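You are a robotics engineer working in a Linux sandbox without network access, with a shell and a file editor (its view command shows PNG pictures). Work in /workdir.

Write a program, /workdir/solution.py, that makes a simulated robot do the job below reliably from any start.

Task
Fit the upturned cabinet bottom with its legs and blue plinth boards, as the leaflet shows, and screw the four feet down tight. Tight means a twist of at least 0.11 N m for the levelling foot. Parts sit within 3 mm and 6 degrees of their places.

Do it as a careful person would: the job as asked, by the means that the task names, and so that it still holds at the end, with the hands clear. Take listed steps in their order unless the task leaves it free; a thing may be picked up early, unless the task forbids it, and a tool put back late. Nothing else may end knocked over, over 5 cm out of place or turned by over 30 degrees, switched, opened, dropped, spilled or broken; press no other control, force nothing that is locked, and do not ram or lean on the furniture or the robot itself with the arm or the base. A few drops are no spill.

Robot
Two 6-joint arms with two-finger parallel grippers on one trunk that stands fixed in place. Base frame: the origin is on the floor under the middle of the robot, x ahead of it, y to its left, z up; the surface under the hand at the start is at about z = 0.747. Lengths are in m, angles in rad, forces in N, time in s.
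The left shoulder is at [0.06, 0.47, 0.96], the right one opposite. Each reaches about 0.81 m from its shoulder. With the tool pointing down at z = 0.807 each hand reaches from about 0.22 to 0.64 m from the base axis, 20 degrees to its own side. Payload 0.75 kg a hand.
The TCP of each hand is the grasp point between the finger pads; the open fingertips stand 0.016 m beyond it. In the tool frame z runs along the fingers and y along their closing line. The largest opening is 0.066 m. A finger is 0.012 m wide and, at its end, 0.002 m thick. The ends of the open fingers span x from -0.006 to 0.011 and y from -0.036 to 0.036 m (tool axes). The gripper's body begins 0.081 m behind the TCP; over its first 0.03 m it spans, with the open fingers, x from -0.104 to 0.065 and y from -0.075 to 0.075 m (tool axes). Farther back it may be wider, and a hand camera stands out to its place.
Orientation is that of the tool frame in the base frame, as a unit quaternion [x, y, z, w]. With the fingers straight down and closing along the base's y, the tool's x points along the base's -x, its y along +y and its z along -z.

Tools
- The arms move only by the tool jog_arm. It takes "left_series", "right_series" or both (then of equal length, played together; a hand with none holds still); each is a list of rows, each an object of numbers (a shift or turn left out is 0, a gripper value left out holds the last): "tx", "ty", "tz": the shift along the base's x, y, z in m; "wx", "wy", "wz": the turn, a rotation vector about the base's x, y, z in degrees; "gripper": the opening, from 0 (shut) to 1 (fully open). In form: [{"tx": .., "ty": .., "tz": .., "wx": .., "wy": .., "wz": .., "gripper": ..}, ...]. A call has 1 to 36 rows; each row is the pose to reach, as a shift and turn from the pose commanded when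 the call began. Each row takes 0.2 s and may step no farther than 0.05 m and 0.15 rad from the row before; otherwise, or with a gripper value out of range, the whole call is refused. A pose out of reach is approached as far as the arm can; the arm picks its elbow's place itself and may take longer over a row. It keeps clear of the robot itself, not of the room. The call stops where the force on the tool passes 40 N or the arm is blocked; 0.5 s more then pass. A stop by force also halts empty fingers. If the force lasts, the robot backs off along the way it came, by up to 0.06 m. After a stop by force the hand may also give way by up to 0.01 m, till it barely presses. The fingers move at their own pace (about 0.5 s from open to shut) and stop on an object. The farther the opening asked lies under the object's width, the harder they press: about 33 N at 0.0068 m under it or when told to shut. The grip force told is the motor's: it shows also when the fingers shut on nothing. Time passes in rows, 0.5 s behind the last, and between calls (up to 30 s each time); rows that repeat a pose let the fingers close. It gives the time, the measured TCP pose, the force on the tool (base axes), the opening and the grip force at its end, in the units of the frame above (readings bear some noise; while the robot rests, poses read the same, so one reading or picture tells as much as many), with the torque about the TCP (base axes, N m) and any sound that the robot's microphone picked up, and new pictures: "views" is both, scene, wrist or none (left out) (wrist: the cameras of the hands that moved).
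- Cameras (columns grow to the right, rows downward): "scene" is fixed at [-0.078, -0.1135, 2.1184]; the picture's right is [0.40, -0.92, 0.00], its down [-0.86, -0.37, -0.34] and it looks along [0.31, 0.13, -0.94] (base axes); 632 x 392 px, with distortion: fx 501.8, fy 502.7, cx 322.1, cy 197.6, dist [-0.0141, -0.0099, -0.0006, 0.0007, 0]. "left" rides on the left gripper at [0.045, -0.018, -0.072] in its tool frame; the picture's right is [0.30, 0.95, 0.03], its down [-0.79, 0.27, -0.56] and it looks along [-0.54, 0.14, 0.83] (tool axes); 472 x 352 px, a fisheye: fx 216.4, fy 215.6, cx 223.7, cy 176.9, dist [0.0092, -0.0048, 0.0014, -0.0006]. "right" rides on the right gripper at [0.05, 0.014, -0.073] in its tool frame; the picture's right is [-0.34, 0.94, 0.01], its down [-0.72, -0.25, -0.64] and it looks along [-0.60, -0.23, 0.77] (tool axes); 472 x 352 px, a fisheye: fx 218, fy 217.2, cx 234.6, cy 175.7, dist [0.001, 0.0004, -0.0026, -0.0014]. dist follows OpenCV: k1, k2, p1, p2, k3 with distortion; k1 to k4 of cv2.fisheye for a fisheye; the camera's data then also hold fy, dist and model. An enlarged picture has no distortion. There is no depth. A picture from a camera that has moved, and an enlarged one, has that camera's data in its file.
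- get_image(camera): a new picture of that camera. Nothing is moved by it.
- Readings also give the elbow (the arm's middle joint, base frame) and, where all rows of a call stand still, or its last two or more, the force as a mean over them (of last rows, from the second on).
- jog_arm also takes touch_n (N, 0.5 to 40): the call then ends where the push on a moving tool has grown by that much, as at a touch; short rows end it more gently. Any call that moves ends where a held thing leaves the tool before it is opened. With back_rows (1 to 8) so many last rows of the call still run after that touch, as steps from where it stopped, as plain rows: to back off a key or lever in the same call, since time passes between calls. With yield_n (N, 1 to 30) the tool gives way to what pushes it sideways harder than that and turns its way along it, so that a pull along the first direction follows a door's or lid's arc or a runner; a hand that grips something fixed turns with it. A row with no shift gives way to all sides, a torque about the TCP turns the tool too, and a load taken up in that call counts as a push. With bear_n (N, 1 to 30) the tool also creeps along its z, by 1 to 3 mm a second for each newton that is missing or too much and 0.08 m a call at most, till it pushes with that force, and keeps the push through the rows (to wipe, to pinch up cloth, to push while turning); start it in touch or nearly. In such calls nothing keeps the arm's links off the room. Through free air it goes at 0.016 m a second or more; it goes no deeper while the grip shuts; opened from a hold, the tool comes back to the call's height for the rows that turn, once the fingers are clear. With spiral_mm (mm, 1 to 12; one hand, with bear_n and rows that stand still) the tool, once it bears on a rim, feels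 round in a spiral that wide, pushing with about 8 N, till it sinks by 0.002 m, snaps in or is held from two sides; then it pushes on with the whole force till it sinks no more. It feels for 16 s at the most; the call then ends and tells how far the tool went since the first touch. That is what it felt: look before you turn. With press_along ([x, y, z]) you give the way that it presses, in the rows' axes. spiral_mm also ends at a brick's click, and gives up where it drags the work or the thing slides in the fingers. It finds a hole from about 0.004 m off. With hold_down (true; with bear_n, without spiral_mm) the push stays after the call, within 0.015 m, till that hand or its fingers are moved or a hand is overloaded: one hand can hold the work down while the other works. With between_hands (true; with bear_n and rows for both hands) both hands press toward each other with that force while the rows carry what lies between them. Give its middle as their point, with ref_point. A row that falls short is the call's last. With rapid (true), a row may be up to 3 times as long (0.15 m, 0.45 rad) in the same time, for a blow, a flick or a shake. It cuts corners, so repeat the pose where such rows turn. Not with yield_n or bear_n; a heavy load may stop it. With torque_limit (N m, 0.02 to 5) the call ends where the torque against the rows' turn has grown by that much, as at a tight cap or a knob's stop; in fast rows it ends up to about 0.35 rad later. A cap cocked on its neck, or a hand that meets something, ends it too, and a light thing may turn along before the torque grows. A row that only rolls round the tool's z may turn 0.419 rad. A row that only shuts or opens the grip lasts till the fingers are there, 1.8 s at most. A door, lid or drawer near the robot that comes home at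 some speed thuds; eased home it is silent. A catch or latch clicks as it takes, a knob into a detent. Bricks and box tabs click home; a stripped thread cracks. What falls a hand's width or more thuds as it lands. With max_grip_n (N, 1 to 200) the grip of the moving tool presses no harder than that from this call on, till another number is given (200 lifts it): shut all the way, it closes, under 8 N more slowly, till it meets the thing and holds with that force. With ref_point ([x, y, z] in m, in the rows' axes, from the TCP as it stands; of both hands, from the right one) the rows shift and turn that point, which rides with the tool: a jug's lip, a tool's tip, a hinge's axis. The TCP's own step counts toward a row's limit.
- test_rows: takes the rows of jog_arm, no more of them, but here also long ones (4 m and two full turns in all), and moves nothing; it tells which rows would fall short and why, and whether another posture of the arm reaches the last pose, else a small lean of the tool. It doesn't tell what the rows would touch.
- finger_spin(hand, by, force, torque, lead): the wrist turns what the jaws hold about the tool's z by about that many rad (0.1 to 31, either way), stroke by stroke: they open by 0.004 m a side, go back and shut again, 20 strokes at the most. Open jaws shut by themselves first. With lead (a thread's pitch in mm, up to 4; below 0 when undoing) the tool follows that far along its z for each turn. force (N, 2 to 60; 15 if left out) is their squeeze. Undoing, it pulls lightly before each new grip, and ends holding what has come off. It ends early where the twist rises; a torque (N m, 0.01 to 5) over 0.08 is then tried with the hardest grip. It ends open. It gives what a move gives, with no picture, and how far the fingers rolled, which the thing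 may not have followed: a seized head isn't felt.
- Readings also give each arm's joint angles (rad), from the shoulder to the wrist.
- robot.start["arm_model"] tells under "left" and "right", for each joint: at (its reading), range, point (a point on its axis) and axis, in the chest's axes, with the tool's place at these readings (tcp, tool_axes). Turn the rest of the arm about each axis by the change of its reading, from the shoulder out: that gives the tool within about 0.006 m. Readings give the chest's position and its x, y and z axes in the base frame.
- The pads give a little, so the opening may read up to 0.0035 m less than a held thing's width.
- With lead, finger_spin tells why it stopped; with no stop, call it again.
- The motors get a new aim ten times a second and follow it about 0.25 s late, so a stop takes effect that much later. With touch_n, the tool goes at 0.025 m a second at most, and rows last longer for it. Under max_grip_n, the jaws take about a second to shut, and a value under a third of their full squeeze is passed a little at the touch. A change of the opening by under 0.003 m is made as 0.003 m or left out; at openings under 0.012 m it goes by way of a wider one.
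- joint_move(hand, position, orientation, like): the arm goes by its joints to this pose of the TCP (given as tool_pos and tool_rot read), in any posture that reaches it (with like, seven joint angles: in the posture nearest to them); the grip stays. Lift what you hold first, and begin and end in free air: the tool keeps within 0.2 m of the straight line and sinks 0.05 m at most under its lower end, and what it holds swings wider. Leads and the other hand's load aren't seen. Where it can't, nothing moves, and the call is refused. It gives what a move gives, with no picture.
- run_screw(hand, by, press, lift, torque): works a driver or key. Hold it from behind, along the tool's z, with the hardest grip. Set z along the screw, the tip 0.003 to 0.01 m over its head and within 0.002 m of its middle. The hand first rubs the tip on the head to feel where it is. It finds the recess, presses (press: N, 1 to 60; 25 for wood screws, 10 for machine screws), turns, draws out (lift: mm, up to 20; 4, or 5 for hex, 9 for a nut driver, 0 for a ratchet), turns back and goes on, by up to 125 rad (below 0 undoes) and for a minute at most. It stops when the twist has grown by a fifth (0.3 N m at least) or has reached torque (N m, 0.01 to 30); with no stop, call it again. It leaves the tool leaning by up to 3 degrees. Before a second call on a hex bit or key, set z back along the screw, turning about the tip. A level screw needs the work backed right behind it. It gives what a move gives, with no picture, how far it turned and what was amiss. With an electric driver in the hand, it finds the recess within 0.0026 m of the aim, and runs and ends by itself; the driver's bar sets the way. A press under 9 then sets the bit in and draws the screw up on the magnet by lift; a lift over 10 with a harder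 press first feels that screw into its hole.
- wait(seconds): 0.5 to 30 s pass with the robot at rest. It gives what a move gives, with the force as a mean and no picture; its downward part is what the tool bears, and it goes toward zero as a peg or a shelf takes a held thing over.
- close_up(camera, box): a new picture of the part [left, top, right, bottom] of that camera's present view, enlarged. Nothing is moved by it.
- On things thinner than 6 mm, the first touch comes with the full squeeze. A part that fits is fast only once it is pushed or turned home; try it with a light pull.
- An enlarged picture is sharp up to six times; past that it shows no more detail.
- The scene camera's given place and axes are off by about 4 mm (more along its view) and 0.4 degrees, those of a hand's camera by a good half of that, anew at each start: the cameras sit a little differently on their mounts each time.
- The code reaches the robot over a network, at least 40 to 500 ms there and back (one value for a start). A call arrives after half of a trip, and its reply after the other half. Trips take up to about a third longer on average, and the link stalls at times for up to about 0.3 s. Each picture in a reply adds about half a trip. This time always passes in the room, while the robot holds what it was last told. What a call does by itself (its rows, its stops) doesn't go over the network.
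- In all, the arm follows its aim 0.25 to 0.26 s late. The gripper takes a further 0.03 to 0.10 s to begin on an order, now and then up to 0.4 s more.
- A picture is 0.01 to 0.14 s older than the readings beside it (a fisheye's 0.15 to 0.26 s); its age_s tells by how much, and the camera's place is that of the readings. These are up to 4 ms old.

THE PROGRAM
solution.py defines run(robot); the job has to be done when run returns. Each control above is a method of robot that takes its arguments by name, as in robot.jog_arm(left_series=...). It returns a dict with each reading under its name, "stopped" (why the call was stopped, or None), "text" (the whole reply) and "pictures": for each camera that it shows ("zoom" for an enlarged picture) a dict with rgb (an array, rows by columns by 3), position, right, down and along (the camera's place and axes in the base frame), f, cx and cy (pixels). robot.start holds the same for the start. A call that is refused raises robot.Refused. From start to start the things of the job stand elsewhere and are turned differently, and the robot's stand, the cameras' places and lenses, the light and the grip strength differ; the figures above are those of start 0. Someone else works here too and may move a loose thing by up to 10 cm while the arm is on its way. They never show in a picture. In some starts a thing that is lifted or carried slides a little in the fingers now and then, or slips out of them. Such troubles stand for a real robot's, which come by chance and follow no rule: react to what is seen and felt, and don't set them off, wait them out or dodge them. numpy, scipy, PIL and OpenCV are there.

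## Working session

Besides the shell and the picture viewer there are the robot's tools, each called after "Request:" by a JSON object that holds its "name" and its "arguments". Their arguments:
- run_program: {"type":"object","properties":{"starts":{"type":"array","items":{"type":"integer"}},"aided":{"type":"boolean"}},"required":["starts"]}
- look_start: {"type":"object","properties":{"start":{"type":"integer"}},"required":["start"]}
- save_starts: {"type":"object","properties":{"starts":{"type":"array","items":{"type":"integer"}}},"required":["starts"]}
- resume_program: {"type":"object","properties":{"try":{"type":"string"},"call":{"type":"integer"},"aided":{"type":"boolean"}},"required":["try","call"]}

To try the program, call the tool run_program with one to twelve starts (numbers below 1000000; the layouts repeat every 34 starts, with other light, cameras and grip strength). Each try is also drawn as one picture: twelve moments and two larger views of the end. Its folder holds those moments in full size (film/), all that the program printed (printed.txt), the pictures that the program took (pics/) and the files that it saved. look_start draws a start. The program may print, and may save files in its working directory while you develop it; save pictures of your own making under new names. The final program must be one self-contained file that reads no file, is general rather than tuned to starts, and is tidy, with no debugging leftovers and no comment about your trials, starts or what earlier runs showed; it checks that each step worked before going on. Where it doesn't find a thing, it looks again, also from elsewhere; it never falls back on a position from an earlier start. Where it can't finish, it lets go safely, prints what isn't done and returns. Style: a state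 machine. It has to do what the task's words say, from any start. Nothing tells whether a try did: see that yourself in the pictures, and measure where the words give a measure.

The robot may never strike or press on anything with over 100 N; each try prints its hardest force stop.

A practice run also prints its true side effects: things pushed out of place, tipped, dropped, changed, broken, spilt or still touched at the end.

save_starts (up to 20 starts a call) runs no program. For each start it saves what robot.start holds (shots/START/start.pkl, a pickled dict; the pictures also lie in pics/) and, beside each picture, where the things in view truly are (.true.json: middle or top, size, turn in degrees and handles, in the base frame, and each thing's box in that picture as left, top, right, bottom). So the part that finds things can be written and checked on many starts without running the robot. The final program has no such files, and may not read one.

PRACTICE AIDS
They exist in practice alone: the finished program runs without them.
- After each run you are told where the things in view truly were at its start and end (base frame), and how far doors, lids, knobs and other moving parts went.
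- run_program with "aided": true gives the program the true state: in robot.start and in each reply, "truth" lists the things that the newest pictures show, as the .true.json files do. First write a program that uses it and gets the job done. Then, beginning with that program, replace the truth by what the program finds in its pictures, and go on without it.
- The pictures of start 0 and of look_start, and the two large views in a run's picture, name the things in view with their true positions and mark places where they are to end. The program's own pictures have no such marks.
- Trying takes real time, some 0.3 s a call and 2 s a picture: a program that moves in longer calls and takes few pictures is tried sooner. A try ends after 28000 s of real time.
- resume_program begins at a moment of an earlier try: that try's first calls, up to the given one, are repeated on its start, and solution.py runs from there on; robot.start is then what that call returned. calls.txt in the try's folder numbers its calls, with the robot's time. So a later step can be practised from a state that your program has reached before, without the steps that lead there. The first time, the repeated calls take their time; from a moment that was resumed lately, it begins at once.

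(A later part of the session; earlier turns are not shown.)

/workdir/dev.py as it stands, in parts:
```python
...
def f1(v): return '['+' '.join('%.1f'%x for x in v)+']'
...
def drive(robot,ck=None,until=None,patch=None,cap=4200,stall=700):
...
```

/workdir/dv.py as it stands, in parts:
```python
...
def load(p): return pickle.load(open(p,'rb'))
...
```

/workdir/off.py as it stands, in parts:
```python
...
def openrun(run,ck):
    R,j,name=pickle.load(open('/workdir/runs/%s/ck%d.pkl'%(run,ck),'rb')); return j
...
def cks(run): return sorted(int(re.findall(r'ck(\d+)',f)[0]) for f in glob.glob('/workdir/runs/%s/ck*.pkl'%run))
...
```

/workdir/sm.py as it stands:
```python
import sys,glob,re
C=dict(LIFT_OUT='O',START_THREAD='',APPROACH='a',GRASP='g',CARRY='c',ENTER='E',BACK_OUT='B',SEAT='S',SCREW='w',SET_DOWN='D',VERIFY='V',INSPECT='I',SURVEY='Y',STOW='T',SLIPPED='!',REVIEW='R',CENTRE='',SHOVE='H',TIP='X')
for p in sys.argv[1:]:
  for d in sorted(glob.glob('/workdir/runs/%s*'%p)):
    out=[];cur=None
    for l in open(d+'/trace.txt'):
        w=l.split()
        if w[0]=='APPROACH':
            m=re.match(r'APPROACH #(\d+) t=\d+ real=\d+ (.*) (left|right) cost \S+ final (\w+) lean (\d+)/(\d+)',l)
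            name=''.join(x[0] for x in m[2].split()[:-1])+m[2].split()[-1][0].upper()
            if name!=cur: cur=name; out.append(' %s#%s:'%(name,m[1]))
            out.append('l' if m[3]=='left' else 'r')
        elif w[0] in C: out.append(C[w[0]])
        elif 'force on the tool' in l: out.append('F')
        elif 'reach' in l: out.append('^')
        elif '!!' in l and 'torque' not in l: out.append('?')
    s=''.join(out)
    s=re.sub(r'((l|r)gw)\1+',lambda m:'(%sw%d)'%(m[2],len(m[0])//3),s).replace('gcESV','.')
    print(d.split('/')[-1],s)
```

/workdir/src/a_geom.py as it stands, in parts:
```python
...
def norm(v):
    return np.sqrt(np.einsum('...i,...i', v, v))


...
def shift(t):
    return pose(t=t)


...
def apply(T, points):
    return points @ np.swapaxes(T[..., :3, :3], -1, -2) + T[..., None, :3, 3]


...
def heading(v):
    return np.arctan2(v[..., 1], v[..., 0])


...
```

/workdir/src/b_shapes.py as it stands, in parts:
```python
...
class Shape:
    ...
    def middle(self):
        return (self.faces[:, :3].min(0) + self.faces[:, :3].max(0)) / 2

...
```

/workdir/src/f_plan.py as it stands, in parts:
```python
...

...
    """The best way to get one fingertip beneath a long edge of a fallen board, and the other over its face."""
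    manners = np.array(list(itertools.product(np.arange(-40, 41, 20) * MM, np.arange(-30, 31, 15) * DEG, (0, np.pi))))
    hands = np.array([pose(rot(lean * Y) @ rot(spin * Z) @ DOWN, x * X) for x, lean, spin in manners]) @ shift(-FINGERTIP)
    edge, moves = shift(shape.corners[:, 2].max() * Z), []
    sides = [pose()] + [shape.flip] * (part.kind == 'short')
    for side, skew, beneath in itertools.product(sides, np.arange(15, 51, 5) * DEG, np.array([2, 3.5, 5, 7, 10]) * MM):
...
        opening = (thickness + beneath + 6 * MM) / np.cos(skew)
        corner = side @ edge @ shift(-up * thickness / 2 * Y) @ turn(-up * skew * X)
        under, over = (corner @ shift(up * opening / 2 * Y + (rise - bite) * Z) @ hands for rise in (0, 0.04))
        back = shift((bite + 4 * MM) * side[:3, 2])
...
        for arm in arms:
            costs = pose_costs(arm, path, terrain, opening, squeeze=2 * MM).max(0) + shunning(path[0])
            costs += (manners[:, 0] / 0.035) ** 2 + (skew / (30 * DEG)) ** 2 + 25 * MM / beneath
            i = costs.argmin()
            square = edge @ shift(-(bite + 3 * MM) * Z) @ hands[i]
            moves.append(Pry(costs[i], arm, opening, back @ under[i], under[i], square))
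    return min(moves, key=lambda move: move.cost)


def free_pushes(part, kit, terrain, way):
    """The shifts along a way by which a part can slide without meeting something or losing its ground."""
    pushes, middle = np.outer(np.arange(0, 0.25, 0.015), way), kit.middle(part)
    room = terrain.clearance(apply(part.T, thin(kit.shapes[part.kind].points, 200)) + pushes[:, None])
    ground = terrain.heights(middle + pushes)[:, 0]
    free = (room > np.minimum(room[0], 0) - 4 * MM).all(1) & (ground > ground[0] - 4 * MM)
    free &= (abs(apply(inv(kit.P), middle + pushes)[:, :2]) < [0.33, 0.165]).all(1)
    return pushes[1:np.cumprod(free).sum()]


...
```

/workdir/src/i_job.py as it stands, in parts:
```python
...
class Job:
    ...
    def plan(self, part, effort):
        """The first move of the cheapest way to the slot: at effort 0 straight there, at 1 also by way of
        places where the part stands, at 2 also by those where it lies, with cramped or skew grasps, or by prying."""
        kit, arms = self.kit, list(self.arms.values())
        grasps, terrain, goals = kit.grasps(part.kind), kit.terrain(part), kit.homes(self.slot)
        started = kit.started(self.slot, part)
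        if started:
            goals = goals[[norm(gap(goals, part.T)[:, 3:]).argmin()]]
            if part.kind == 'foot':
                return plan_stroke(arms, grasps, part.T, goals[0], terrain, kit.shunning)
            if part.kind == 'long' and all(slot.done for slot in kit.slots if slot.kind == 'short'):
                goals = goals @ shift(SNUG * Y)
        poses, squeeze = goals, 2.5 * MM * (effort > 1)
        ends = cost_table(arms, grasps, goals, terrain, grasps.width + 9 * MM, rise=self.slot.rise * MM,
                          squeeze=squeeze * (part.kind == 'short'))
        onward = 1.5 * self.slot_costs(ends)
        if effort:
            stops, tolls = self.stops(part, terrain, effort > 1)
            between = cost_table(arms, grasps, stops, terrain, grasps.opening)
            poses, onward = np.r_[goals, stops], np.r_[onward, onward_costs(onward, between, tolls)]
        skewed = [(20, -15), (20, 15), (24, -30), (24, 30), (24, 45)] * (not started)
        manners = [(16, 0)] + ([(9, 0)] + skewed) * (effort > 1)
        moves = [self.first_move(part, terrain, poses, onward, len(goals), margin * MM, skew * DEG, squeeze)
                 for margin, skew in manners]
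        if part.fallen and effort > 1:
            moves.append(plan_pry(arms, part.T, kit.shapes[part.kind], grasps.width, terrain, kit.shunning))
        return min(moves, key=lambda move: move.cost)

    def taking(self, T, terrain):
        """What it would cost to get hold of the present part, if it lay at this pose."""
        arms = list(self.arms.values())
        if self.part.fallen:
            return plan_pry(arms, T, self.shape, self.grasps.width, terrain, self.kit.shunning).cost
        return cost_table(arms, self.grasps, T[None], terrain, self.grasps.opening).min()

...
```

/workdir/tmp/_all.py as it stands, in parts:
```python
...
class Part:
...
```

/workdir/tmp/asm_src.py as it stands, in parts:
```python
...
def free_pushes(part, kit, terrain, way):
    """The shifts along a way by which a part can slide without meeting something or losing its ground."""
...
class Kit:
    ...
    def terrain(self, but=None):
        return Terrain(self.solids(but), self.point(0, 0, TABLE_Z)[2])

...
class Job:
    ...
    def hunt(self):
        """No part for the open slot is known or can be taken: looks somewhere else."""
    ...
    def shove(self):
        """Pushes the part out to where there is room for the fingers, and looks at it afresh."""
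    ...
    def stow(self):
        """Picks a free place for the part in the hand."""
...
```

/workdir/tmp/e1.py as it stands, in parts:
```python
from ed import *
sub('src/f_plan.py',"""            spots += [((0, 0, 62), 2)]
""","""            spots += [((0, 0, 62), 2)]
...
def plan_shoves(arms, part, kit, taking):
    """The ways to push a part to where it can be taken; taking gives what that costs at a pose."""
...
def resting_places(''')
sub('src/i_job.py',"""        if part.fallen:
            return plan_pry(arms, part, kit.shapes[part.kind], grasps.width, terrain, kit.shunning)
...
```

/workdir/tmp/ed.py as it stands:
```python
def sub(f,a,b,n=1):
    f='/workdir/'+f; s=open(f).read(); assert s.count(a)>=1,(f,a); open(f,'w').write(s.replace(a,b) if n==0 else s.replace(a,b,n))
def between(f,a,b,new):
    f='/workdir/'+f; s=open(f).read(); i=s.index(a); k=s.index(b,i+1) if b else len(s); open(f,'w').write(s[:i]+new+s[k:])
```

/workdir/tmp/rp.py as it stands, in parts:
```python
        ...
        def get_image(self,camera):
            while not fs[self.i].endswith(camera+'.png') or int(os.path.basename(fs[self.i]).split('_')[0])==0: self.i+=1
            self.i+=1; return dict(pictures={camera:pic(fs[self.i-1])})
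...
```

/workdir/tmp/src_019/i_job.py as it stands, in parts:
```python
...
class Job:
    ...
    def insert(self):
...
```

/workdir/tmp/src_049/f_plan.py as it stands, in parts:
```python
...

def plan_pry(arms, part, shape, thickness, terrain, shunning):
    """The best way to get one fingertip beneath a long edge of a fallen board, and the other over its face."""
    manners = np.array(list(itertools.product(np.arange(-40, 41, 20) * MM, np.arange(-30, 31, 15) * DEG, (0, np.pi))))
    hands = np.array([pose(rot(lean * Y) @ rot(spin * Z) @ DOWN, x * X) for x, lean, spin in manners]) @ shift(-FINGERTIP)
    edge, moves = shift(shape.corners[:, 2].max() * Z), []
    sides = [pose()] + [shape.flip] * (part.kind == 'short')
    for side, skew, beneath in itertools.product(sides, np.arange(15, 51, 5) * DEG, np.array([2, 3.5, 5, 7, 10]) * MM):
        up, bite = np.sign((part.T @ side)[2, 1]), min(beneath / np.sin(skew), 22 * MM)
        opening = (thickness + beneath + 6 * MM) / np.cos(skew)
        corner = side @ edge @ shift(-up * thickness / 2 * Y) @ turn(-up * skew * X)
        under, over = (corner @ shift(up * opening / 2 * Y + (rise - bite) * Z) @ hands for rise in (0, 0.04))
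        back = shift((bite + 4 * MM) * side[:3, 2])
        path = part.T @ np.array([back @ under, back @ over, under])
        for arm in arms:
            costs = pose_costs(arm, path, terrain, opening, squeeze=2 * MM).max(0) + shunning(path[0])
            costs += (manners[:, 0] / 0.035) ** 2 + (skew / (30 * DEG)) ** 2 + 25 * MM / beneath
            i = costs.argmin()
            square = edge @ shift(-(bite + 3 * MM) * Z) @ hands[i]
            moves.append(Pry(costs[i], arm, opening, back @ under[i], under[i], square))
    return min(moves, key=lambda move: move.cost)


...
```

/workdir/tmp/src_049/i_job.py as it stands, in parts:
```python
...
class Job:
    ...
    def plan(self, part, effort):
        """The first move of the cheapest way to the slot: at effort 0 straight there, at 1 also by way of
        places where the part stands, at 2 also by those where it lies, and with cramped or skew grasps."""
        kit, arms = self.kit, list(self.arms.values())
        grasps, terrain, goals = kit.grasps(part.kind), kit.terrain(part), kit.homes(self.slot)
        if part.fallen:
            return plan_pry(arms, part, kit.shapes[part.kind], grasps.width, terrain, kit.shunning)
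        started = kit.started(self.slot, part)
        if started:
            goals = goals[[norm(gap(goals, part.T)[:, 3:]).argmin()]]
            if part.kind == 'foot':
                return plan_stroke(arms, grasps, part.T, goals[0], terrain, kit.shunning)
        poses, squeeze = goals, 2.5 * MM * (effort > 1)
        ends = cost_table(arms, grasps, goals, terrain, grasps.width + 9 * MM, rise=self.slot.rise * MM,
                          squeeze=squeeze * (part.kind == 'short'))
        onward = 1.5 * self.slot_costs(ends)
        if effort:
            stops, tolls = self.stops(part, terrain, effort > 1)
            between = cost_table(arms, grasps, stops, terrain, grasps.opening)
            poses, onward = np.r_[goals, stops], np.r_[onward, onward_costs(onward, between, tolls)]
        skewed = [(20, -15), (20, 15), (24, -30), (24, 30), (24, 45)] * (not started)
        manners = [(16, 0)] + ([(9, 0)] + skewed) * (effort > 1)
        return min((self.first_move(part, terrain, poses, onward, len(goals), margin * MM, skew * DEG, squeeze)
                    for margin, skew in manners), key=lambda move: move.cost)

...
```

```bash
cd /workdir; nproc; python - <<'E'
import json,glob
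for s in range(34):
    f=glob.glob('shots/%d/pics/000_scene.true.json'%s)
    if not f: continue
    d=json.load(open(f[0])); d=d if isinstance(d,list) else d.get('things',d)
    o=[(t['name'][:6],t['tilt'],[round(x,2) for x in t['centre']]) for t in d if t['name']=='square leg' and t.get('tilt',0)>20]
    if o: print(s,o)
E
cat > solution.py <<'E'
import sys; sys.path.insert(0,'/workdir')
from dev import *
def run(robot):
    S=dict(n=0)
    def tr(): return '; '.join('%s y%d'%(f1(np.array(t['centre'])*1e3),t['yaw']) for t in robot.get_image(camera='scene')['truth'] if t['name']=='square leg' and 20<t['tilt']<160)
    taking=Job.taking
    Job.taking=lambda j,T,terr: taking(j,T,terr) if norm(T[:3,3]-j.part.T[:3,3])>0.02 else np.inf
    def choose(j):
        j.slot=j.kit.slots[4]; print(tr())
        for p in j.kit.loose:
            if p.kind=='leg': p.inspected=True; p.evidence=5*(abs(p.T[2,2])<.7)
        S['n']+=1
        return j.ponder if S['n']<5 and S.get('s',0)<2 else None
    Job.choose=choose
    def until(j,n):
        if n=='shove': S['s']=S.get('s',0)+1; print('stroke',f1(j.move.stroke*1e3))
        return n=='hunt'
    drive(robot,until=until,cap=300,stall=300)
E
```

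```text
2
10 [('square', 43, [0.63, 0.07, 0.78])]
14 [('square', 90, [0.63, -0.21, 0.76])]
15 [('square', 39, [0.58, -0.15, 0.79])]
31 [('square', 90, [0.6, -0.04, 0.77])]
```

Request:
{"name": "run_program", "arguments": {"starts": [31,14], "aided": true}}

```text
start 31: the program ran to its end; ended at 97 s after 31 calls; force stops 0; side effects: none; picture: runs/053_start31/film.png
truly, at the start (base frame, m): leg socket middle [0.224, 0.23, 0.784], turned 107.0 degrees; square leg middle [0.285, -0.037, 0.801], turned -74.0 degrees; leg socket middle [0.255, 0.161, 0.784], turned 29.0 degrees; square leg middle [0.346, -0.024, 0.801], turned -171.0 degrees; leg socket middle [0.249, 0.101, 0.784], turned 95.0 degrees; square leg middle [0.6, -0.045, 0.767], turned 112.0 degrees; leg socket middle [0.265, 0.032, 0.784], turned 103.0 degrees; square leg middle [0.505, 0.127, 0.799], turned 44.0 degrees; long plinth board middle [0.366, 0.407, 0.799], turned -34.0 degrees; short plinth board middle [0.344, -0.159, 0.799], turned -169.0 degrees; long plinth board middle [0.328, 0.586, 0.77], turned 12.0 degrees; short plinth board middle [0.493, -0.129, 0.799], turned -169.0 degrees; levelling foot middle [0.299, -0.103, 0.782], turned 173.0 degrees; levelling foot middle [0.525, -0.185, 0.767], turned -157.0 degrees; levelling foot middle [0.421, -0.078, 0.782], turned 163.0 degrees; levelling foot middle [0.482, -0.066, 0.782], turned -174.0 degrees
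truly, at the end (base frame, m): leg socket middle [0.224, 0.23, 0.784], turned 107.0 degrees; square leg middle [0.285, -0.037, 0.801], turned -74.0 degrees; leg socket middle [0.255, 0.161, 0.784], turned 29.0 degrees; square leg middle [0.346, -0.024, 0.801], turned -171.0 degrees; leg socket middle [0.249, 0.101, 0.784], turned 95.0 degrees; square leg middle [0.6, -0.045, 0.767], turned 112.0 degrees; leg socket middle [0.265, 0.032, 0.784], turned 103.0 degrees; square leg middle [0.505, 0.127, 0.799], turned 44.0 degrees; long plinth board middle [0.366, 0.407, 0.799], turned -34.0 degrees; short plinth board middle [0.344, -0.159, 0.799], turned -169.0 degrees; long plinth board middle [0.328, 0.586, 0.77], turned 12.0 degrees; short plinth board middle [0.493, -0.129, 0.799], turned -169.0 degrees; levelling foot middle [0.299, -0.103, 0.782], turned 173.0 degrees; levelling foot middle [0.525, -0.185, 0.767], turned -157.0 degrees; levelling foot middle [0.421, -0.078, 0.782], turned 163.0 degrees; levelling foot middle [0.482, -0.066, 0.782], turned -174.0 degrees
[600.0 -45.0 767.0] y112
0 done; reviews 0 real 142

start 14: the program ran to its end; ended at 98 s after 31 calls; force stops 0; side effects: none; picture: runs/053_start14/film.png
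truly, at the start (base frame, m): leg socket middle [0.305, 0.173, 0.777], turned 89.0 degrees; square leg middle [0.31, -0.14, 0.795], turned 89.0 degrees; leg socket middle [0.303, 0.109, 0.777], turned 89.0 degrees; square leg middle [0.628, -0.207, 0.759], turned -9.0 degrees; leg socket middle [0.303, 0.019, 0.777], turned -96.0 degrees; square leg middle [0.575, 0.102, 0.793], turned -100.0 degrees; leg socket middle [0.298, -0.04, 0.777], turned 89.0 degrees; square leg middle [0.573, -0.121, 0.793], turned -72.0 degrees; long plinth board middle [0.4, 0.241, 0.793], turned 0.0 degrees; short plinth board middle [0.342, -0.279, 0.793], turned 179.0 degrees; long plinth board middle [0.444, 0.408, 0.793], turned -105.0 degrees; short plinth board middle [0.502, -0.281, 0.793], turned 179.0 degrees; levelling foot middle [0.309, -0.211, 0.775], turned 40.0 degrees; levelling foot middle [0.374, -0.212, 0.775], turned 164.0 degrees; levelling foot middle [0.466, -0.318, 0.771], turned -121.0 degrees; levelling foot middle [0.504, -0.214, 0.775], turned 64.0 degrees
truly, at the end (base frame, m): leg socket middle [0.305, 0.173, 0.777], turned 89.0 degrees; square leg middle [0.31, -0.14, 0.795], turned 89.0 degrees; leg socket middle [0.303, 0.109, 0.777], turned 89.0 degrees; square leg middle [0.628, -0.207, 0.759], turned -9.0 degrees; leg socket middle [0.303, 0.019, 0.777], turned -96.0 degrees; square leg middle [0.575, 0.102, 0.793], turned -100.0 degrees; leg socket middle [0.298, -0.04, 0.777], turned 89.0 degrees; square leg middle [0.573, -0.121, 0.793], turned -72.0 degrees; long plinth board middle [0.4, 0.241, 0.793], turned 0.0 degrees; short plinth board middle [0.342, -0.279, 0.793], turned 179.0 degrees; long plinth board middle [0.444, 0.408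, 0.793], turned -105.0 degrees; short plinth board middle [0.502, -0.281, 0.793], turned 179.0 degrees; levelling foot middle [0.309, -0.211, 0.775], turned 40.0 degrees; levelling foot middle [0.374, -0.212, 0.775], turned 164.0 degrees; levelling foot middle [0.466, -0.318, 0.771], turned -121.0 degrees; levelling foot middle [0.504, -0.214, 0.775], turned 64.0 degrees
[628.0 -207.0 759.0] y-9
0 done; reviews 0 real 132
```

```bash
cd /workdir; cat runs/053_start31/trace.txt runs/053_start14/trace.txt | grep -v "see " | cut -c1-600; ls runs/053_start31; cd tmp; cat > w.py <<'E'
from off import *
for run in ('053_start31','053_start14'):
    j=openrun(run,cks(run)[0]); kit=j.kit
    for p in kit.loose:
        if p.kind=='leg' and abs(p.T[2,2])<.7:
            j.part=p; j.slot=kit.slots[4]; terr=kit.terrain(p); print(f1(at(inv(kit.P),kit.middle(p))*1e3),np.round(p.T[2,:3],2),j.taking(p.T,terr))
            for i in range(8):
                way=rot((heading(kit.P[:3,0])+i*np.pi/4)*Z)@X; ps=free_pushes(p,kit,terr,way); print(i,[round(float(j.taking(shift(q)@p.T,terr)),1) for q in ps])
            print(len(plan_shoves(j.arms.values(),p,kit,j.taking)))
E
python w.py
```

```text
GAUGE #0 t=0 real=0 
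    grip 66.0 -> 65.9 F [0.0 -0.6 0.3] 
    gauge left True [1.7 -0.4 2.4 -0.1 0.0 0.1]
    grip 66.0 -> 65.9 F [0.1 -0.5 0.3] 
    gauge right True [1.0 2.3 -1.7 -0.1 -0.0 -0.1]
SEEK_PANEL #6 t=2 real=5 
SURVEY #10 t=12 real=14 
    found {'long': 2, 'short': 2, 'leg': 4, 'socket': 4, 'foot': 4} long 7.3 (371,405,797) t1; foot 9.5 (300,-104,781) t0; foot 9.4 (423,-81,782) t0; foot 8.1 (483,-69,782) t0; short 6.6 (345,-162,796) t0; socket 8.8 (227,229,781) t0; leg 7.7 (348,-27,801) t1; leg 7.1 (288,-38,798) t0; socket 7.3 (259,158,780) t0; socket 7.2 (267,29,780) t0; socket 7.0 (250,99,783) t0; short 5.3 (494,-132,797) t0; leg 4.8 (508,123,798) t0; foot 4.5 (524,-186,773) t0; long 4.6 (333,586,767) t41; leg 5.5 (602,-49,763) t87
CHOOSE #30 t=66 real=124 
PONDER #30 t=66 real=141 
HUNT #30 t=66 real=142 
GAUGE #0 t=0 real=0 
    grip 66.0 -> 65.9 F [-2.1 3.0 -1.8] 
    gauge left True [-2.5 0.6 3.6 -0.0 0.0 0.0]
    grip 66.0 -> 65.9 F [-2.6 -1.8 -1.3] 
    gauge right True [-0.1 2.3 2.7 -0.2 0.0 0.0]
SEEK_PANEL #6 t=2 real=5 
SURVEY #10 t=14 real=15 
    found {'long': 2, 'short': 2, 'leg': 4, 'socket': 4, 'foot': 4} long 8.7 (398,241,792) t0; long 6.8 (442,409,792) t0; short 7.6 (344,-278,795) t0; foot 8.6 (375,-211,778) t0; socket 9.5 (305,173,777) t0; socket 9.4 (302,108,777) t0; foot 7.8 (310,-211,778) t0; socket 8.2 (304,18,778) t0; foot 7.1 (506,-212,778) t1; leg 6.9 (311,-140,797) t0; short 5.2 (504,-280,793) t0; socket 6.8 (298,-40,774) t1; leg 5.5 (574,-119,794) t0; leg 5.5 (573,103,794) t1; foot 5.1 (469,-317,774) t0; leg 3.7 (629,-205,760) t90
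CHOOSE #30 t=68 real=116 
PONDER #30 t=68 real=132 
HUNT #30 t=68 real=132 
asm_src.py
calls.txt
ck30.pkl
film
film.png
log0030.pkl
pics
printed.txt
s003_1_work.jpg
s006_2_work.jpg
s030_11_work.jpg
s030_12_work.jpg
s030_13_work.jpg
s030_14_work.jpg
s030_15_long.jpg
solution.py
trace.txt
[-260.9 -179.5 -15.6] [ 0.06 -1.    0.05] inf
0 []
1 []
2 []
3 []
4 []
5 []
6 []
7 []
0
[-259.6 -184.9 -14.7] [-1.   -0.07  0.  ] 0.8750503797272391
0 []
1 []
2 []
3 []
4 []
5 []
6 []
7 []
0
```

```bash
cd /workdir/tmp; python - <<'E'
from ed import *
sub('src/f_plan.py',"(abs(apply(inv(kit.P), middle + pushes)[:, :2]) < [0.33, 0.165]).all(1)","(abs(apply(inv(kit.P), middle + pushes)[:, :2] + [0, 0.03]) < [0.33, 0.195]).all(1)")
E
echo "            print([round(float(j.plan(p,e).cost),1) for e in (0,1,2)], f1(at(inv(kit.P),kit.obstacles.T[0][:3,3])*1e3),f1(kit.obstacles.half[0]*1e3))" >> w.py; python w.py; cd ..; python sm.py '0*_start31' '0*_start65' '0*_start99' '0*_start133' 2>/dev/null | cut -c1-200
```

```text
[-260.9 -179.5 -15.6] [ 0.06 -1.    0.05] inf
0 [5.5, inf, 4.3, inf, inf]
1 [inf]
2 []
3 [inf]
4 [inf, inf, inf, inf]
5 [inf, 6.2, inf, inf]
6 [inf, inf, inf]
7 [5.2, 4.5, 6.6, inf]
0
[inf, inf, 20.5] [62.8 -271.6 121.4] [218.0 2.0 190.0]
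[-259.6 -184.9 -14.7] [-1.   -0.07  0.  ] 0.8750503797272391
0 [1.5, inf]
1 []
2 []
3 []
4 [0.8, 0.8, 1.1, 1.0]
5 [0.9, 1.4, 1.5]
6 [1.1, 1.4]
7 [1.8, inf]
7
[inf, inf, 11.8] [0.4 -278.1 120.3] [204.0 2.0 190.0]
```

View /workdir/shots/31/pics/000_scene.png

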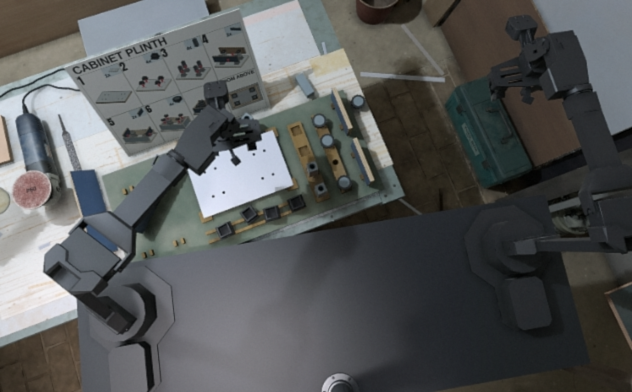

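```bash
cd /workdir; sed -i "s#drive(robot,until=until,cap=300,stall=300)#drive(robot,ck='053_start14/ck30.pkl',until=until,cap=170,stall=170)#" solution.py; tail -2 solution.py
```

```text
        return n=='hunt'
    drive(robot,ck='053_start14/ck30.pkl',until=until,cap=170,stall=170)
```

Request:
{"name": "resume_program", "arguments": {"try": "053_start14", "call": 30, "aided": true}}

```text
start 14: the program ran to its end; ended at 119 s after 28 calls; force stops 0; side effects: none; picture: runs/054_start14/film.png
truly, at the start (base frame, m): leg socket middle [0.305, 0.173, 0.777], turned 89.0 degrees; square leg middle [0.31, -0.14, 0.795], turned 89.0 degrees; leg socket middle [0.303, 0.109, 0.777], turned 89.0 degrees; square leg middle [0.628, -0.207, 0.759], turned -9.0 degrees; leg socket middle [0.303, 0.019, 0.777], turned -96.0 degrees; square leg middle [0.575, 0.102, 0.793], turned -100.0 degrees; leg socket middle [0.298, -0.04, 0.777], turned 89.0 degrees; square leg middle [0.573, -0.121, 0.793], turned -72.0 degrees; long plinth board middle [0.4, 0.241, 0.793], turned 0.0 degrees; short plinth board middle [0.342, -0.279, 0.793], turned 179.0 degrees; long plinth board middle [0.444, 0.408, 0.793], turned -105.0 degrees; short plinth board middle [0.502, -0.281, 0.793], turned 179.0 degrees; levelling foot middle [0.309, -0.211, 0.775], turned 40.0 degrees; levelling foot middle [0.374, -0.212, 0.775], turned 164.0 degrees; levelling foot middle [0.466, -0.318, 0.771], turned -121.0 degrees; levelling foot middle [0.504, -0.214, 0.775], turned 64.0 degrees
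truly, at the end (base frame, m): leg socket middle [0.305, 0.173, 0.777], turned 89.0 degrees; square leg middle [0.31, -0.14, 0.795], turned 89.0 degrees; leg socket middle [0.303, 0.109, 0.777], turned 89.0 degrees; square leg middle [0.658, -0.234, 0.759], turned -17.0 degrees; leg socket middle [0.303, 0.019, 0.777], turned -96.0 degrees; square leg middle [0.575, 0.102, 0.793], turned -100.0 degrees; leg socket middle [0.298, -0.04, 0.777], turned 89.0 degrees; square leg middle [0.573, -0.121, 0.793], turned -72.0 degrees; long plinth board middle [0.4, 0.241, 0.793], turned 0.0 degrees; short plinth board middle [0.342, -0.279, 0.793], turned 179.0 degrees; long plinth board middle [0.444, 0.408, 0.793], turned -105.0 degrees; short plinth board middle [0.502, -0.281, 0.793], turned 179.0 degrees; levelling foot middle [0.309, -0.211, 0.775], turned 40.0 degrees; levelling foot middle [0.374, -0.212, 0.775], turned 164.0 degrees; levelling foot middle [0.466, -0.318, 0.771], turned -121.0 degrees; levelling foot middle [0.504, -0.214, 0.775], turned 64.0 degrees
[628.0 -207.0 759.0] y-9
[628.0 -207.0 759.0] y-9
stroke [35.8 -36.3 0.0]
[658.0 -234.0 759.0] y-17
0 done; reviews 0 real 45
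```

```bash
cd /workdir; grep -v "see " runs/054_start14/trace.txt | cut -c1-150 | tail -12; cat src/doc.txt; cat mk.sh
```

```text
APPROACH #30 t=68 real=1 far left leg right cost 3.3 final False lean 15/15 at [629.4 -205.0 760.0]
     bore -1.18
CHOOSE #33 t=75 real=6 
PONDER #33 t=75 real=6 
APPROACH #33 t=75 real=7 far left leg right cost 3.6 final False lean 15/15 at [629.4 -205.0 760.0]
     bore -1.20
SHOVE #42 t=88 real=17 
INSPECT #46 t=96 real=22 
    found {'leg': 1} leg 5.2 (660,-231,758) t89
CHOOSE #55 t=112 real=41 
PONDER #55 t=112 real=44 
HUNT #55 t=112 real=45 
"""Fits the upturned cabinet bottom with its sockets, legs, plinth boards and feet, in the leaflet's order.

The parts are found by fitting edge models to the hand cameras' pictures, and each arm's errors are
tracked by where its camera sees the work. Job is the state machine. After gauge > seek_panel > survey,
each part goes through

    choose > approach > grasp > lift > carry > enter > seat > release > verify

and a foot, stroke by stroke, through start_thread > centre > screw > check_thread in place of seat,
until review has measured the finished work. A part that lies badly goes by way of set_down, one that
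sticks by way of back_out or abandon, and a fallen board by way of pry and stow. One that is missing is
sought in inspect and hunt.
"""
#!/bin/bash
# mk.sh final | dev
cd /workdir
if [ "$1" = final ]; then cat src/doc.txt src/[a-z]_*.py > solution.py
else printf "import sys; sys.path.insert(0,'/workdir')\nfrom dev import *\ndef run(robot):\n    drive(robot,cap=6000,stall=1100)\n" > solution.py; fi
python tmp/lint.py | grep -v unused; wc solution.py
```

```bash
cd /workdir/tmp; python - <<'E'
from ed import *
sub('src/doc.txt',"""sticks by way of back_out or abandon, and a fallen board by way of pry and stow. One that is missing is
sought in inspect and hunt.""","""sticks by way of back_out or abandon, a fallen board by way of pry and stow, and a part that is hemmed in
by way of ponder and shove. One that is missing is sought in inspect and hunt.""")
E
cd ..; ./mk.sh final; cp solution.py tmp/solution_055.py; rm -rf tmp/src_055; cp -r src tmp/src_055; awk 'length>128' solution.py
```

```text
undefined x in top
undefined y in top
undefined part in plan_pry
unknown attrs {'joint_move'}
never used set() lines 2740 longest 128
  2753  17602 138975 solution.py
```

Request:
{"name": "run_program", "arguments": {"starts": [152,153,154,155,156,157], "aided": false}}

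```text
start 152: the program ran to its end; ended at 3804 s after 1633 calls; force stops 0; side effects: none; picture: runs/055_start152/film.png
truly, at the start (base frame, m): leg socket middle [0.351, 0.266, 0.776], turned 176.0 degrees; square leg middle [0.361, -0.084, 0.794], turned 176.0 degrees; leg socket middle [0.368, 0.154, 0.777], turned 81.0 degrees; square leg middle [0.423, -0.088, 0.794], turned 86.0 degrees; leg socket middle [0.362, 0.067, 0.777], turned 93.0 degrees; square leg middle [0.485, -0.092, 0.794], turned 86.0 degrees; leg socket middle [0.358, -0.006, 0.777], turned 68.0 degrees; square leg middle [0.597, -0.061, 0.792], turned -161.0 degrees; long plinth board middle [0.529, 0.274, 0.792], turned -1.0 degrees; short plinth board middle [0.385, -0.217, 0.792], turned 176.0 degrees; long plinth board middle [0.504, 0.395, 0.792], turned -150.0 degrees; short plinth board middle [0.537, -0.227, 0.792], turned 176.0 degrees; levelling foot middle [0.357, -0.152, 0.775], turned 86.0 degrees; levelling foot middle [0.63, -0.17, 0.76], turned -101.0 degrees; levelling foot middle [0.48, -0.159, 0.775], turned -101.0 degrees; levelling foot middle [0.542, -0.163, 0.775], turned -166.0 degrees
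truly, at the end (base frame, m): leg socket middle [0.469, 0.168, 0.78], turned -94.0 degrees; square leg middle [0.541, 0.164, 0.81], turned -94.0 degrees; leg socket middle [0.531, 0.023, 0.78], turned -94.0 degrees; square leg middle [0.531, 0.023, 0.81], turned 176.0 degrees; leg socket middle [0.459, 0.028, 0.78], turned 86.0 degrees; square leg middle [0.469, 0.169, 0.81], turned 86.0 degrees; leg socket middle [0.54, 0.163, 0.78], turned 86.0 degrees; square leg middle [0.459, 0.028, 0.81], turned -94.0 degrees; long plinth board middle [0.455, 0.1, 0.806], turned -94.0 degrees; short plinth board middle [0.492, -0.008, 0.806], turned -4.0 degrees; long plinth board middle [0.545, 0.093, 0.806], turned 86.0 degrees; short plinth board middle [0.508, 0.201, 0.806], turned -4.0 degrees; levelling foot middle [0.541, 0.164, 0.842], turned -84.0 degrees; levelling foot middle [0.459, 0.028, 0.842], turned 59.0 degrees; levelling foot middle [0.469, 0.169, 0.842], turned 140.0 degrees; levelling foot middle [0.531, 0.023, 0.842], turned -22.0 degrees
All parts are fitted and the feet are tight.

start 153: the program ran to its end; ended at 2745 s after 1327 calls; force stops 0; side effects: none; picture: runs/055_start153/film.png
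truly, at the start (base frame, m): leg socket middle [0.363, 0.321, 0.779], turned 100.0 degrees; square leg middle [0.35, 0.028, 0.795], turned 90.0 degrees; leg socket middle [0.357, 0.249, 0.779], turned -94.0 degrees; square leg middle [0.411, 0.024, 0.795], turned 86.0 degrees; leg socket middle [0.352, 0.177, 0.779], turned 90.0 degrees; square leg middle [0.471, 0.019, 0.795], turned -3.0 degrees; leg socket middle [0.345, 0.112, 0.779], turned 89.0 degrees; square leg middle [0.602, 0.004, 0.794], turned 123.0 degrees; long plinth board middle [0.485, 0.391, 0.794], turned -12.0 degrees; short plinth board middle [0.377, -0.124, 0.794], turned 176.0 degrees; long plinth board middle [0.506, 0.464, 0.794], turned -16.0 degrees; short plinth board middle [0.522, -0.114, 0.794], turned 176.0 degrees; levelling foot middle [0.431, -0.167, 0.762], turned -10.0 degrees; levelling foot middle [0.618, -0.07, 0.763], turned -87.0 degrees; levelling foot middle [0.467, -0.047, 0.777], turned 99.0 degrees; levelling foot middle [0.527, -0.052, 0.777], turned -52.0 degrees
truly, at the end (base frame, m): leg socket middle [0.528, 0.27, 0.783], turned 86.0 degrees; square leg middle [0.529, 0.27, 0.811], turned 176.0 degrees; leg socket middle [0.448, 0.137, 0.783], turned -95.0 degrees; square leg middle [0.517, 0.132, 0.811], turned 175.0 degrees; leg socket middle [0.458, 0.276, 0.783], turned 85.0 degrees; square leg middle [0.458, 0.276, 0.811], turned -5.0 degrees; leg socket middle [0.518, 0.132, 0.783], turned 85.0 degrees; square leg middle [0.448, 0.138, 0.811], turned 85.0 degrees; long plinth board middle [0.532, 0.2, 0.807], turned 85.0 degrees; short plinth board middle [0.498, 0.307, 0.807], turned -5.0 degrees; long plinth board middle [0.445, 0.207, 0.807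], turned -95.0 degrees; short plinth board middle [0.48, 0.101, 0.807], turned -5.0 degrees; levelling foot middle [0.517, 0.132, 0.843], turned -179.0 degrees; levelling foot middle [0.448, 0.138, 0.843], turned -120.0 degrees; levelling foot middle [0.529, 0.27, 0.843], turned 38.0 degrees; levelling foot middle [0.458, 0.276, 0.843], turned -139.0 degrees
All parts are fitted and the feet are tight.

start 154: the program ran to its end; ended at 3972 s after 1712 calls; force stops 0; side effects: none; picture: runs/055_start154/film.png
truly, at the start (base frame, m): leg socket middle [0.308, 0.211, 0.78], turned 97.0 degrees; square leg middle [0.354, -0.091, 0.798], turned 97.0 degrees; leg socket middle [0.323, 0.118, 0.78], turned 103.0 degrees; square leg middle [0.417, -0.083, 0.798], turned -171.0 degrees; leg socket middle [0.329, 0.055, 0.78], turned 103.0 degrees; square leg middle [0.48, -0.075, 0.798], turned 95.0 degrees; leg socket middle [0.335, -0.013, 0.78], turned 97.0 degrees; square leg middle [0.608, -0.088, 0.796], turned -178.0 degrees; long plinth board middle [0.4, 0.312, 0.796], turned 6.0 degrees; short plinth board middle [0.403, -0.22, 0.796], turned -173.0 degrees; long plinth board middle [0.351, 0.471, 0.796], turned 61.0 degrees; short plinth board middle [0.558, -0.201, 0.796], turned -173.0 degrees; levelling foot middle [0.362, -0.159, 0.779], turned -95.0 degrees; levelling foot middle [0.425, -0.152, 0.779], turned -106.0 degrees; levelling foot middle [0.488, -0.144, 0.779], turned 44.0 degrees; levelling foot middle [0.551, -0.136, 0.779], turned 58.0 degrees
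truly, at the end (base frame, m): leg socket middle [0.431, 0.039, 0.784], turned 97.0 degrees; square leg middle [0.487, 0.191, 0.814], turned -83.0 degrees; leg socket middle [0.414, 0.182, 0.784], turned 97.0 degrees; square leg middle [0.504, 0.048, 0.814], turned -173.0 degrees; leg socket middle [0.487, 0.191, 0.784], turned 97.0 degrees; square leg middle [0.414, 0.182, 0.814], turned 97.0 degrees; leg socket middle [0.504, 0.048, 0.784], turned 97.0 degrees; square leg middle [0.431, 0.039, 0.814], turned -83.0 degrees; long plinth board middle [0.504, 0.121, 0.81], turned 97.0 degrees; short plinth board middle [0.445, 0.221, 0.81], turned 7.0 degrees; long plinth board middle [0.413, 0.109, 0.81], turned -83.0 degrees; short plinth board middle [0.471, 0.008, 0.81], turned -173.0 degrees; levelling foot middle [0.504, 0.048, 0.847], turned 23.0 degrees; levelling foot middle [0.414, 0.182, 0.847], turned 66.0 degrees; levelling foot middle [0.487, 0.191, 0.847], turned -144.0 degrees; levelling foot middle [0.431, 0.039, 0.847], turned 112.0 degrees
All parts are fitted and the feet are tight.

start 155: the program ran to its end; ended at 1964 s after 1036 calls; force stops 0; side effects: none; picture: runs/055_start155/film.png
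truly, at the start (base frame, m): leg socket middle [0.311, 0.409, 0.777], turned 156.0 degrees; square leg middle [0.292, -0.008, 0.796], turned 99.0 degrees; leg socket middle [0.255, 0.222, 0.778], turned 97.0 degrees; square leg middle [0.356, 0.0, 0.796], turned 97.0 degrees; leg socket middle [0.417, 0.382, 0.777], turned 25.0 degrees; square leg middle [0.42, 0.008, 0.796], turned 3.0 degrees; leg socket middle [0.274, 0.071, 0.778], turned 97.0 degrees; square leg middle [0.539, 0.063, 0.794], turned 18.0 degrees; long plinth board middle [0.362, 0.576, 0.794], turned -4.0 degrees; short plinth board middle [0.343, -0.138, 0.794], turned -173.0 degrees; long plinth board middle [0.334, 0.481, 0.794], turned 7.0 degrees; short plinth board middle [0.499, -0.119, 0.794], turned -173.0 degrees; levelling foot middle [0.301, -0.077, 0.776], turned 161.0 degrees; levelling foot middle [0.365, -0.069, 0.776], turned 78.0 degrees; levelling foot middle [0.428, -0.061, 0.776], turned 42.0 degrees; levelling foot middle [0.578, -0.144, 0.772], turned -6.0 degrees
truly, at the end (base frame, m): leg socket middle [0.37, 0.125, 0.782], turned -84.0 degrees; square leg middle [0.426, 0.279, 0.812], turned -174.0 degrees; leg socket middle [0.426, 0.279, 0.782], turned 96.0 degrees; square leg middle [0.443, 0.134, 0.812], turned 97.0 degrees; leg socket middle [0.353, 0.27, 0.782], turned 96.0 degrees; square leg middle [0.353, 0.27, 0.812], turned 96.0 degrees; leg socket middle [0.443, 0.134, 0.782], turned 96.0 degrees; square leg middle [0.37, 0.125, 0.812], turned 5.0 degrees; long plinth board middle [0.352, 0.197, 0.808], turned -83.0 degrees; short plinth board middle [0.385, 0.31, 0.808], turned 6.0 degrees; long plinth board middle [0.444, 0.207, 0.808], turned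 97.0 degrees; short plinth board middle [0.41, 0.094, 0.808], turned 7.0 degrees; levelling foot middle [0.426, 0.279, 0.845], turned 37.0 degrees; levelling foot middle [0.443, 0.134, 0.845], turned -57.0 degrees; levelling foot middle [0.353, 0.27, 0.845], turned 107.0 degrees; levelling foot middle [0.37, 0.125, 0.845], turned -71.0 degrees
All parts are fitted and the feet are tight.

start 156: the program ran to its end; ended at 3206 s after 1645 calls; force stops 0; side effects: none; picture: runs/055_start156/film.png
truly, at the start (base frame, m): leg socket middle [0.411, 0.373, 0.768], turned -2.0 degrees; square leg middle [0.624, -0.247, 0.794], turned 30.0 degrees; leg socket middle [0.352, 0.075, 0.779], turned -16.0 degrees; square leg middle [0.438, -0.212, 0.796], turned 93.0 degrees; leg socket middle [0.354, -0.066, 0.779], turned 95.0 degrees; square leg middle [0.5, -0.207, 0.796], turned 95.0 degrees; leg socket middle [0.361, -0.126, 0.779], turned -86.0 degrees; square leg middle [0.6, -0.198, 0.794], turned 100.0 degrees; long plinth board middle [0.44, 0.183, 0.794], turned 5.0 degrees; short plinth board middle [0.42, -0.346, 0.794], turned -175.0 degrees; long plinth board middle [0.434, 0.262, 0.794], turned 8.0 degrees; short plinth board middle [0.572, -0.333, 0.794], turned -175.0 degrees; levelling foot middle [0.378, -0.314, 0.774], turned -74.0 degrees; levelling foot middle [0.443, -0.28, 0.777], turned -155.0 degrees; levelling foot middle [0.506, -0.274, 0.777], turned -18.0 degrees; levelling foot middle [0.568, -0.269, 0.777], turned 112.0 degrees
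truly, at the end (base frame, m): leg socket middle [0.457, -0.091, 0.782], turned -86.0 degrees; square leg middle [0.446, 0.051, 0.812], turned 94.0 degrees; leg socket middle [0.518, 0.056, 0.782], turned -85.0 degrees; square leg middle [0.518, 0.056, 0.812], turned 94.0 degrees; leg socket middle [0.446, 0.05, 0.782], turned 94.0 degrees; square leg middle [0.528, -0.085, 0.812], turned 94.0 degrees; leg socket middle [0.529, -0.085, 0.782], turned -86.0 degrees; square leg middle [0.457, -0.091, 0.812], turned 94.0 degrees; long plinth board middle [0.443, -0.02, 0.808], turned -86.0 degrees; short plinth board middle [0.495, -0.123, 0.808], turned -176.0 degrees; long plinth board middle [0.532, -0.014, 0.808], turned 94.0 degrees; short plinth board middle [0.481, 0.088, 0.808], turned 4.0 degrees; levelling foot middle [0.457, -0.091, 0.844], turned -87.0 degrees; levelling foot middle [0.446, 0.051, 0.844], turned -114.0 degrees; levelling foot middle [0.528, -0.085, 0.844], turned -59.0 degrees; levelling foot middle [0.518, 0.056, 0.844], turned 137.0 degrees
All parts are fitted and the feet are tight.

start 157: the program ran to its end; ended at 3075 s after 1546 calls; force stops 0; side effects: none; picture: runs/055_start157/film.png
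truly, at the start (base frame, m): leg socket middle [0.313, 0.537, 0.766], turned -155.0 degrees; square leg middle [0.302, -0.034, 0.796], turned 93.0 degrees; leg socket middle [0.283, 0.194, 0.779], turned 99.0 degrees; square leg middle [0.536, -0.089, 0.794], turned 46.0 degrees; leg socket middle [0.286, 0.131, 0.779], turned 80.0 degrees; square leg middle [0.424, -0.029, 0.796], turned 93.0 degrees; leg socket middle [0.29, 0.042, 0.779], turned 93.0 degrees; square leg middle [0.546, -0.004, 0.794], turned 133.0 degrees; long plinth board middle [0.394, 0.339, 0.794], turned 2.0 degrees; short plinth board middle [0.34, -0.162, 0.794], turned -177.0 degrees; long plinth board middle [0.387, 0.409, 0.794], turned 4.0 degrees; short plinth board middle [0.49, -0.155, 0.794], turned -177.0 degrees; levelling foot middle [0.305, -0.101, 0.777], turned -145.0 degrees; levelling foot middle [0.366, -0.098, 0.777], turned -20.0 degrees; levelling foot middle [0.427, -0.095, 0.777], turned -86.0 degrees; levelling foot middle [0.453, -0.223, 0.762], turned 134.0 degrees
truly, at the end (base frame, m): leg socket middle [0.387, 0.085, 0.783], turned 92.0 degrees; square leg middle [0.451, 0.227, 0.811], turned -178.0 degrees; leg socket middle [0.38, 0.223, 0.783], turned 93.0 degrees; square leg middle [0.387, 0.084, 0.811], turned 92.0 degrees; leg socket middle [0.451, 0.227, 0.783], turned 93.0 degrees; square leg middle [0.457, 0.088, 0.811], turned 92.0 degrees; leg socket middle [0.457, 0.088, 0.783], turned 92.0 degrees; square leg middle [0.38, 0.223, 0.811], turned -177.0 degrees; long plinth board middle [0.374, 0.154, 0.808], turned -87.0 degrees; short plinth board middle [0.423, 0.052, 0.808], turned 2.0 degrees; long plinth board middle [0.463, 0.157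, 0.808], turned 92.0 degrees; short plinth board middle [0.415, 0.259, 0.808], turned -178.0 degrees; levelling foot middle [0.451, 0.227, 0.843], turned 75.0 degrees; levelling foot middle [0.457, 0.088, 0.843], turned -160.0 degrees; levelling foot middle [0.38, 0.223, 0.843], turned -33.0 degrees; levelling foot middle [0.387, 0.084, 0.843], turned 97.0 degrees
All parts are fitted and the feet are tight.
```

```bash
cd /workdir/tmp; python - <<'E'
from ed import *
sub('src/f_plan.py',"def plan_pry(arms, T, shape","def plan_pry(arms, part, shape")
sub('src/f_plan.py',"np.sign((T @ side)[2, 1])","np.sign((part.T @ side)[2, 1])")
sub('src/f_plan.py',"path = T @ np.array([back @ under","path = part.T @ np.array([back @ under")
sub('src/i_job.py',"plan_pry(arms, part.T, kit","plan_pry(arms, part, kit")
sub('src/i_job.py',"""        arms = list(self.arms.values())
        if self.part.fallen:
            return plan_pry(arms, T, self.shape""","""        arms, part = list(self.arms.values()), Part(self.part.kind, T, self.part.evidence, True)
        if part.fallen:
            return plan_pry(arms, part, self.shape""")
E
cat > w2.py <<'E'
from off import *
j=openrun('053_start31',30); kit=j.kit
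for p in kit.loose:
    if p.fallen:
        j.part=p; j.slot=kit.slots[8]; t=time.time()
        print([(type(m).__name__,round(float(m.cost),1)) for m in (j.plan(p,e) for e in (1,2))],j.taking(p.T,kit.terrain(p)),time.time()-t)
E
python w2.py; cd ..; ./mk.sh final; cp solution.py tmp/solution_056.py; rm -rf tmp/src_056; cp -r src tmp/src_056; diff tmp/solution_055.py solution.py | grep -c '^>'; python - <<'E'
import json,glob
for s in range(22,34):
    d=json.load(open('shots/%d/pics/000_scene.true.json'%s)); d=d if isinstance(d,list) else d.get('things',d)
    print(s,s+136,[(t['name'][:6],t['tilt']) for t in d if t.get('tilt',0)>20 and t['name'][:4] in('long','shor','squa','leg ','leve')])
E
```

```text
[('Move', 1.9), ('Move', 1.9)] 3.7542545355560297 0.9790809154510498
undefined x in top
undefined y in top
unknown attrs {'joint_move'}
never used set() lines 2740 longest 128
  2753  17607 139041 solution.py
7
22 158 [('levell', 44)]
23 159 []
24 160 [('long p', 43), ('levell', 90)]
25 161 []
26 162 []
27 163 []
28 164 []
29 165 [('levell', 44)]
30 166 [('levell', 180)]
31 167 [('square', 90), ('long p', 43)]
32 168 []
33 169 [('leg so', 22)]
```

Request:
{"name": "run_program", "arguments": {"starts": [158,160], "aided": false}}

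```text
start 158: the simulator could not run this start; take another

start 160: the simulator could not run this start; take another
```

```bash
cd /workdir; ls runs | tail -5; for d in runs/056* runs/057*; do [ -d $d ] && { echo $d; ls $d; tail -2 $d/calls.txt; cat $d/printed.txt; }; done 2>&1 | head -30; cmp solution.py tmp/solution_056.py && echo same; python -c "import ast;ast.parse(open('solution.py').read());import solution;print('imports',callable(solution.run))"; diff tmp/solution_055.py solution.py; df -h . | tail -1; free -m | head -2
```

```text
055_start155
055_start156
055_start157
056_start158
056_start160
runs/056_start158
pics
printed.txt
solution.py
tail: cannot open 'runs/056_start158/calls.txt' for reading: No such file or directory
All parts are fitted and the feet are tight.
runs/056_start160
pics
printed.txt
solution.py
tail: cannot open 'runs/056_start160/calls.txt' for reading: No such file or directory
same
imports True
1291c1291
< def plan_pry(arms, T, shape, thickness, terrain, shunning):
---
> def plan_pry(arms, part, shape, thickness, terrain, shunning):
1298c1298
<         up, bite = np.sign((T @ side)[2, 1]), min(beneath / np.sin(skew), 22 * MM)
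---
>         up, bite = np.sign((part.T @ side)[2, 1]), min(beneath / np.sin(skew), 22 * MM)
1303c1303
<         path = T @ np.array([back @ under, back @ over, under])
---
>         path = part.T @ np.array([back @ under, back @ over, under])
2248c2248
<             moves.append(plan_pry(arms, part.T, kit.shapes[part.kind], grasps.width, terrain, kit.shunning))
---
>             moves.append(plan_pry(arms, part, kit.shapes[part.kind], grasps.width, terrain, kit.shunning))
2253,2255c2253,2255
<         arms = list(self.arms.values())
<         if self.part.fallen:
<             return plan_pry(arms, T, self.shape, self.grasps.width, terrain, self.kit.shunning).cost
---
>         arms, part = list(self.arms.values()), Part(self.part.kind, T, self.part.evidence, True)
>         if part.fallen:
>             return plan_pry(arms, part, self.shape, self.grasps.width, terrain, self.kit.shunning).cost
/dev/vda        252G   22G   60G  27% /
               total        used        free      shared  buff/cache   available
Mem:            3983         394        3475          13         391        3589
```

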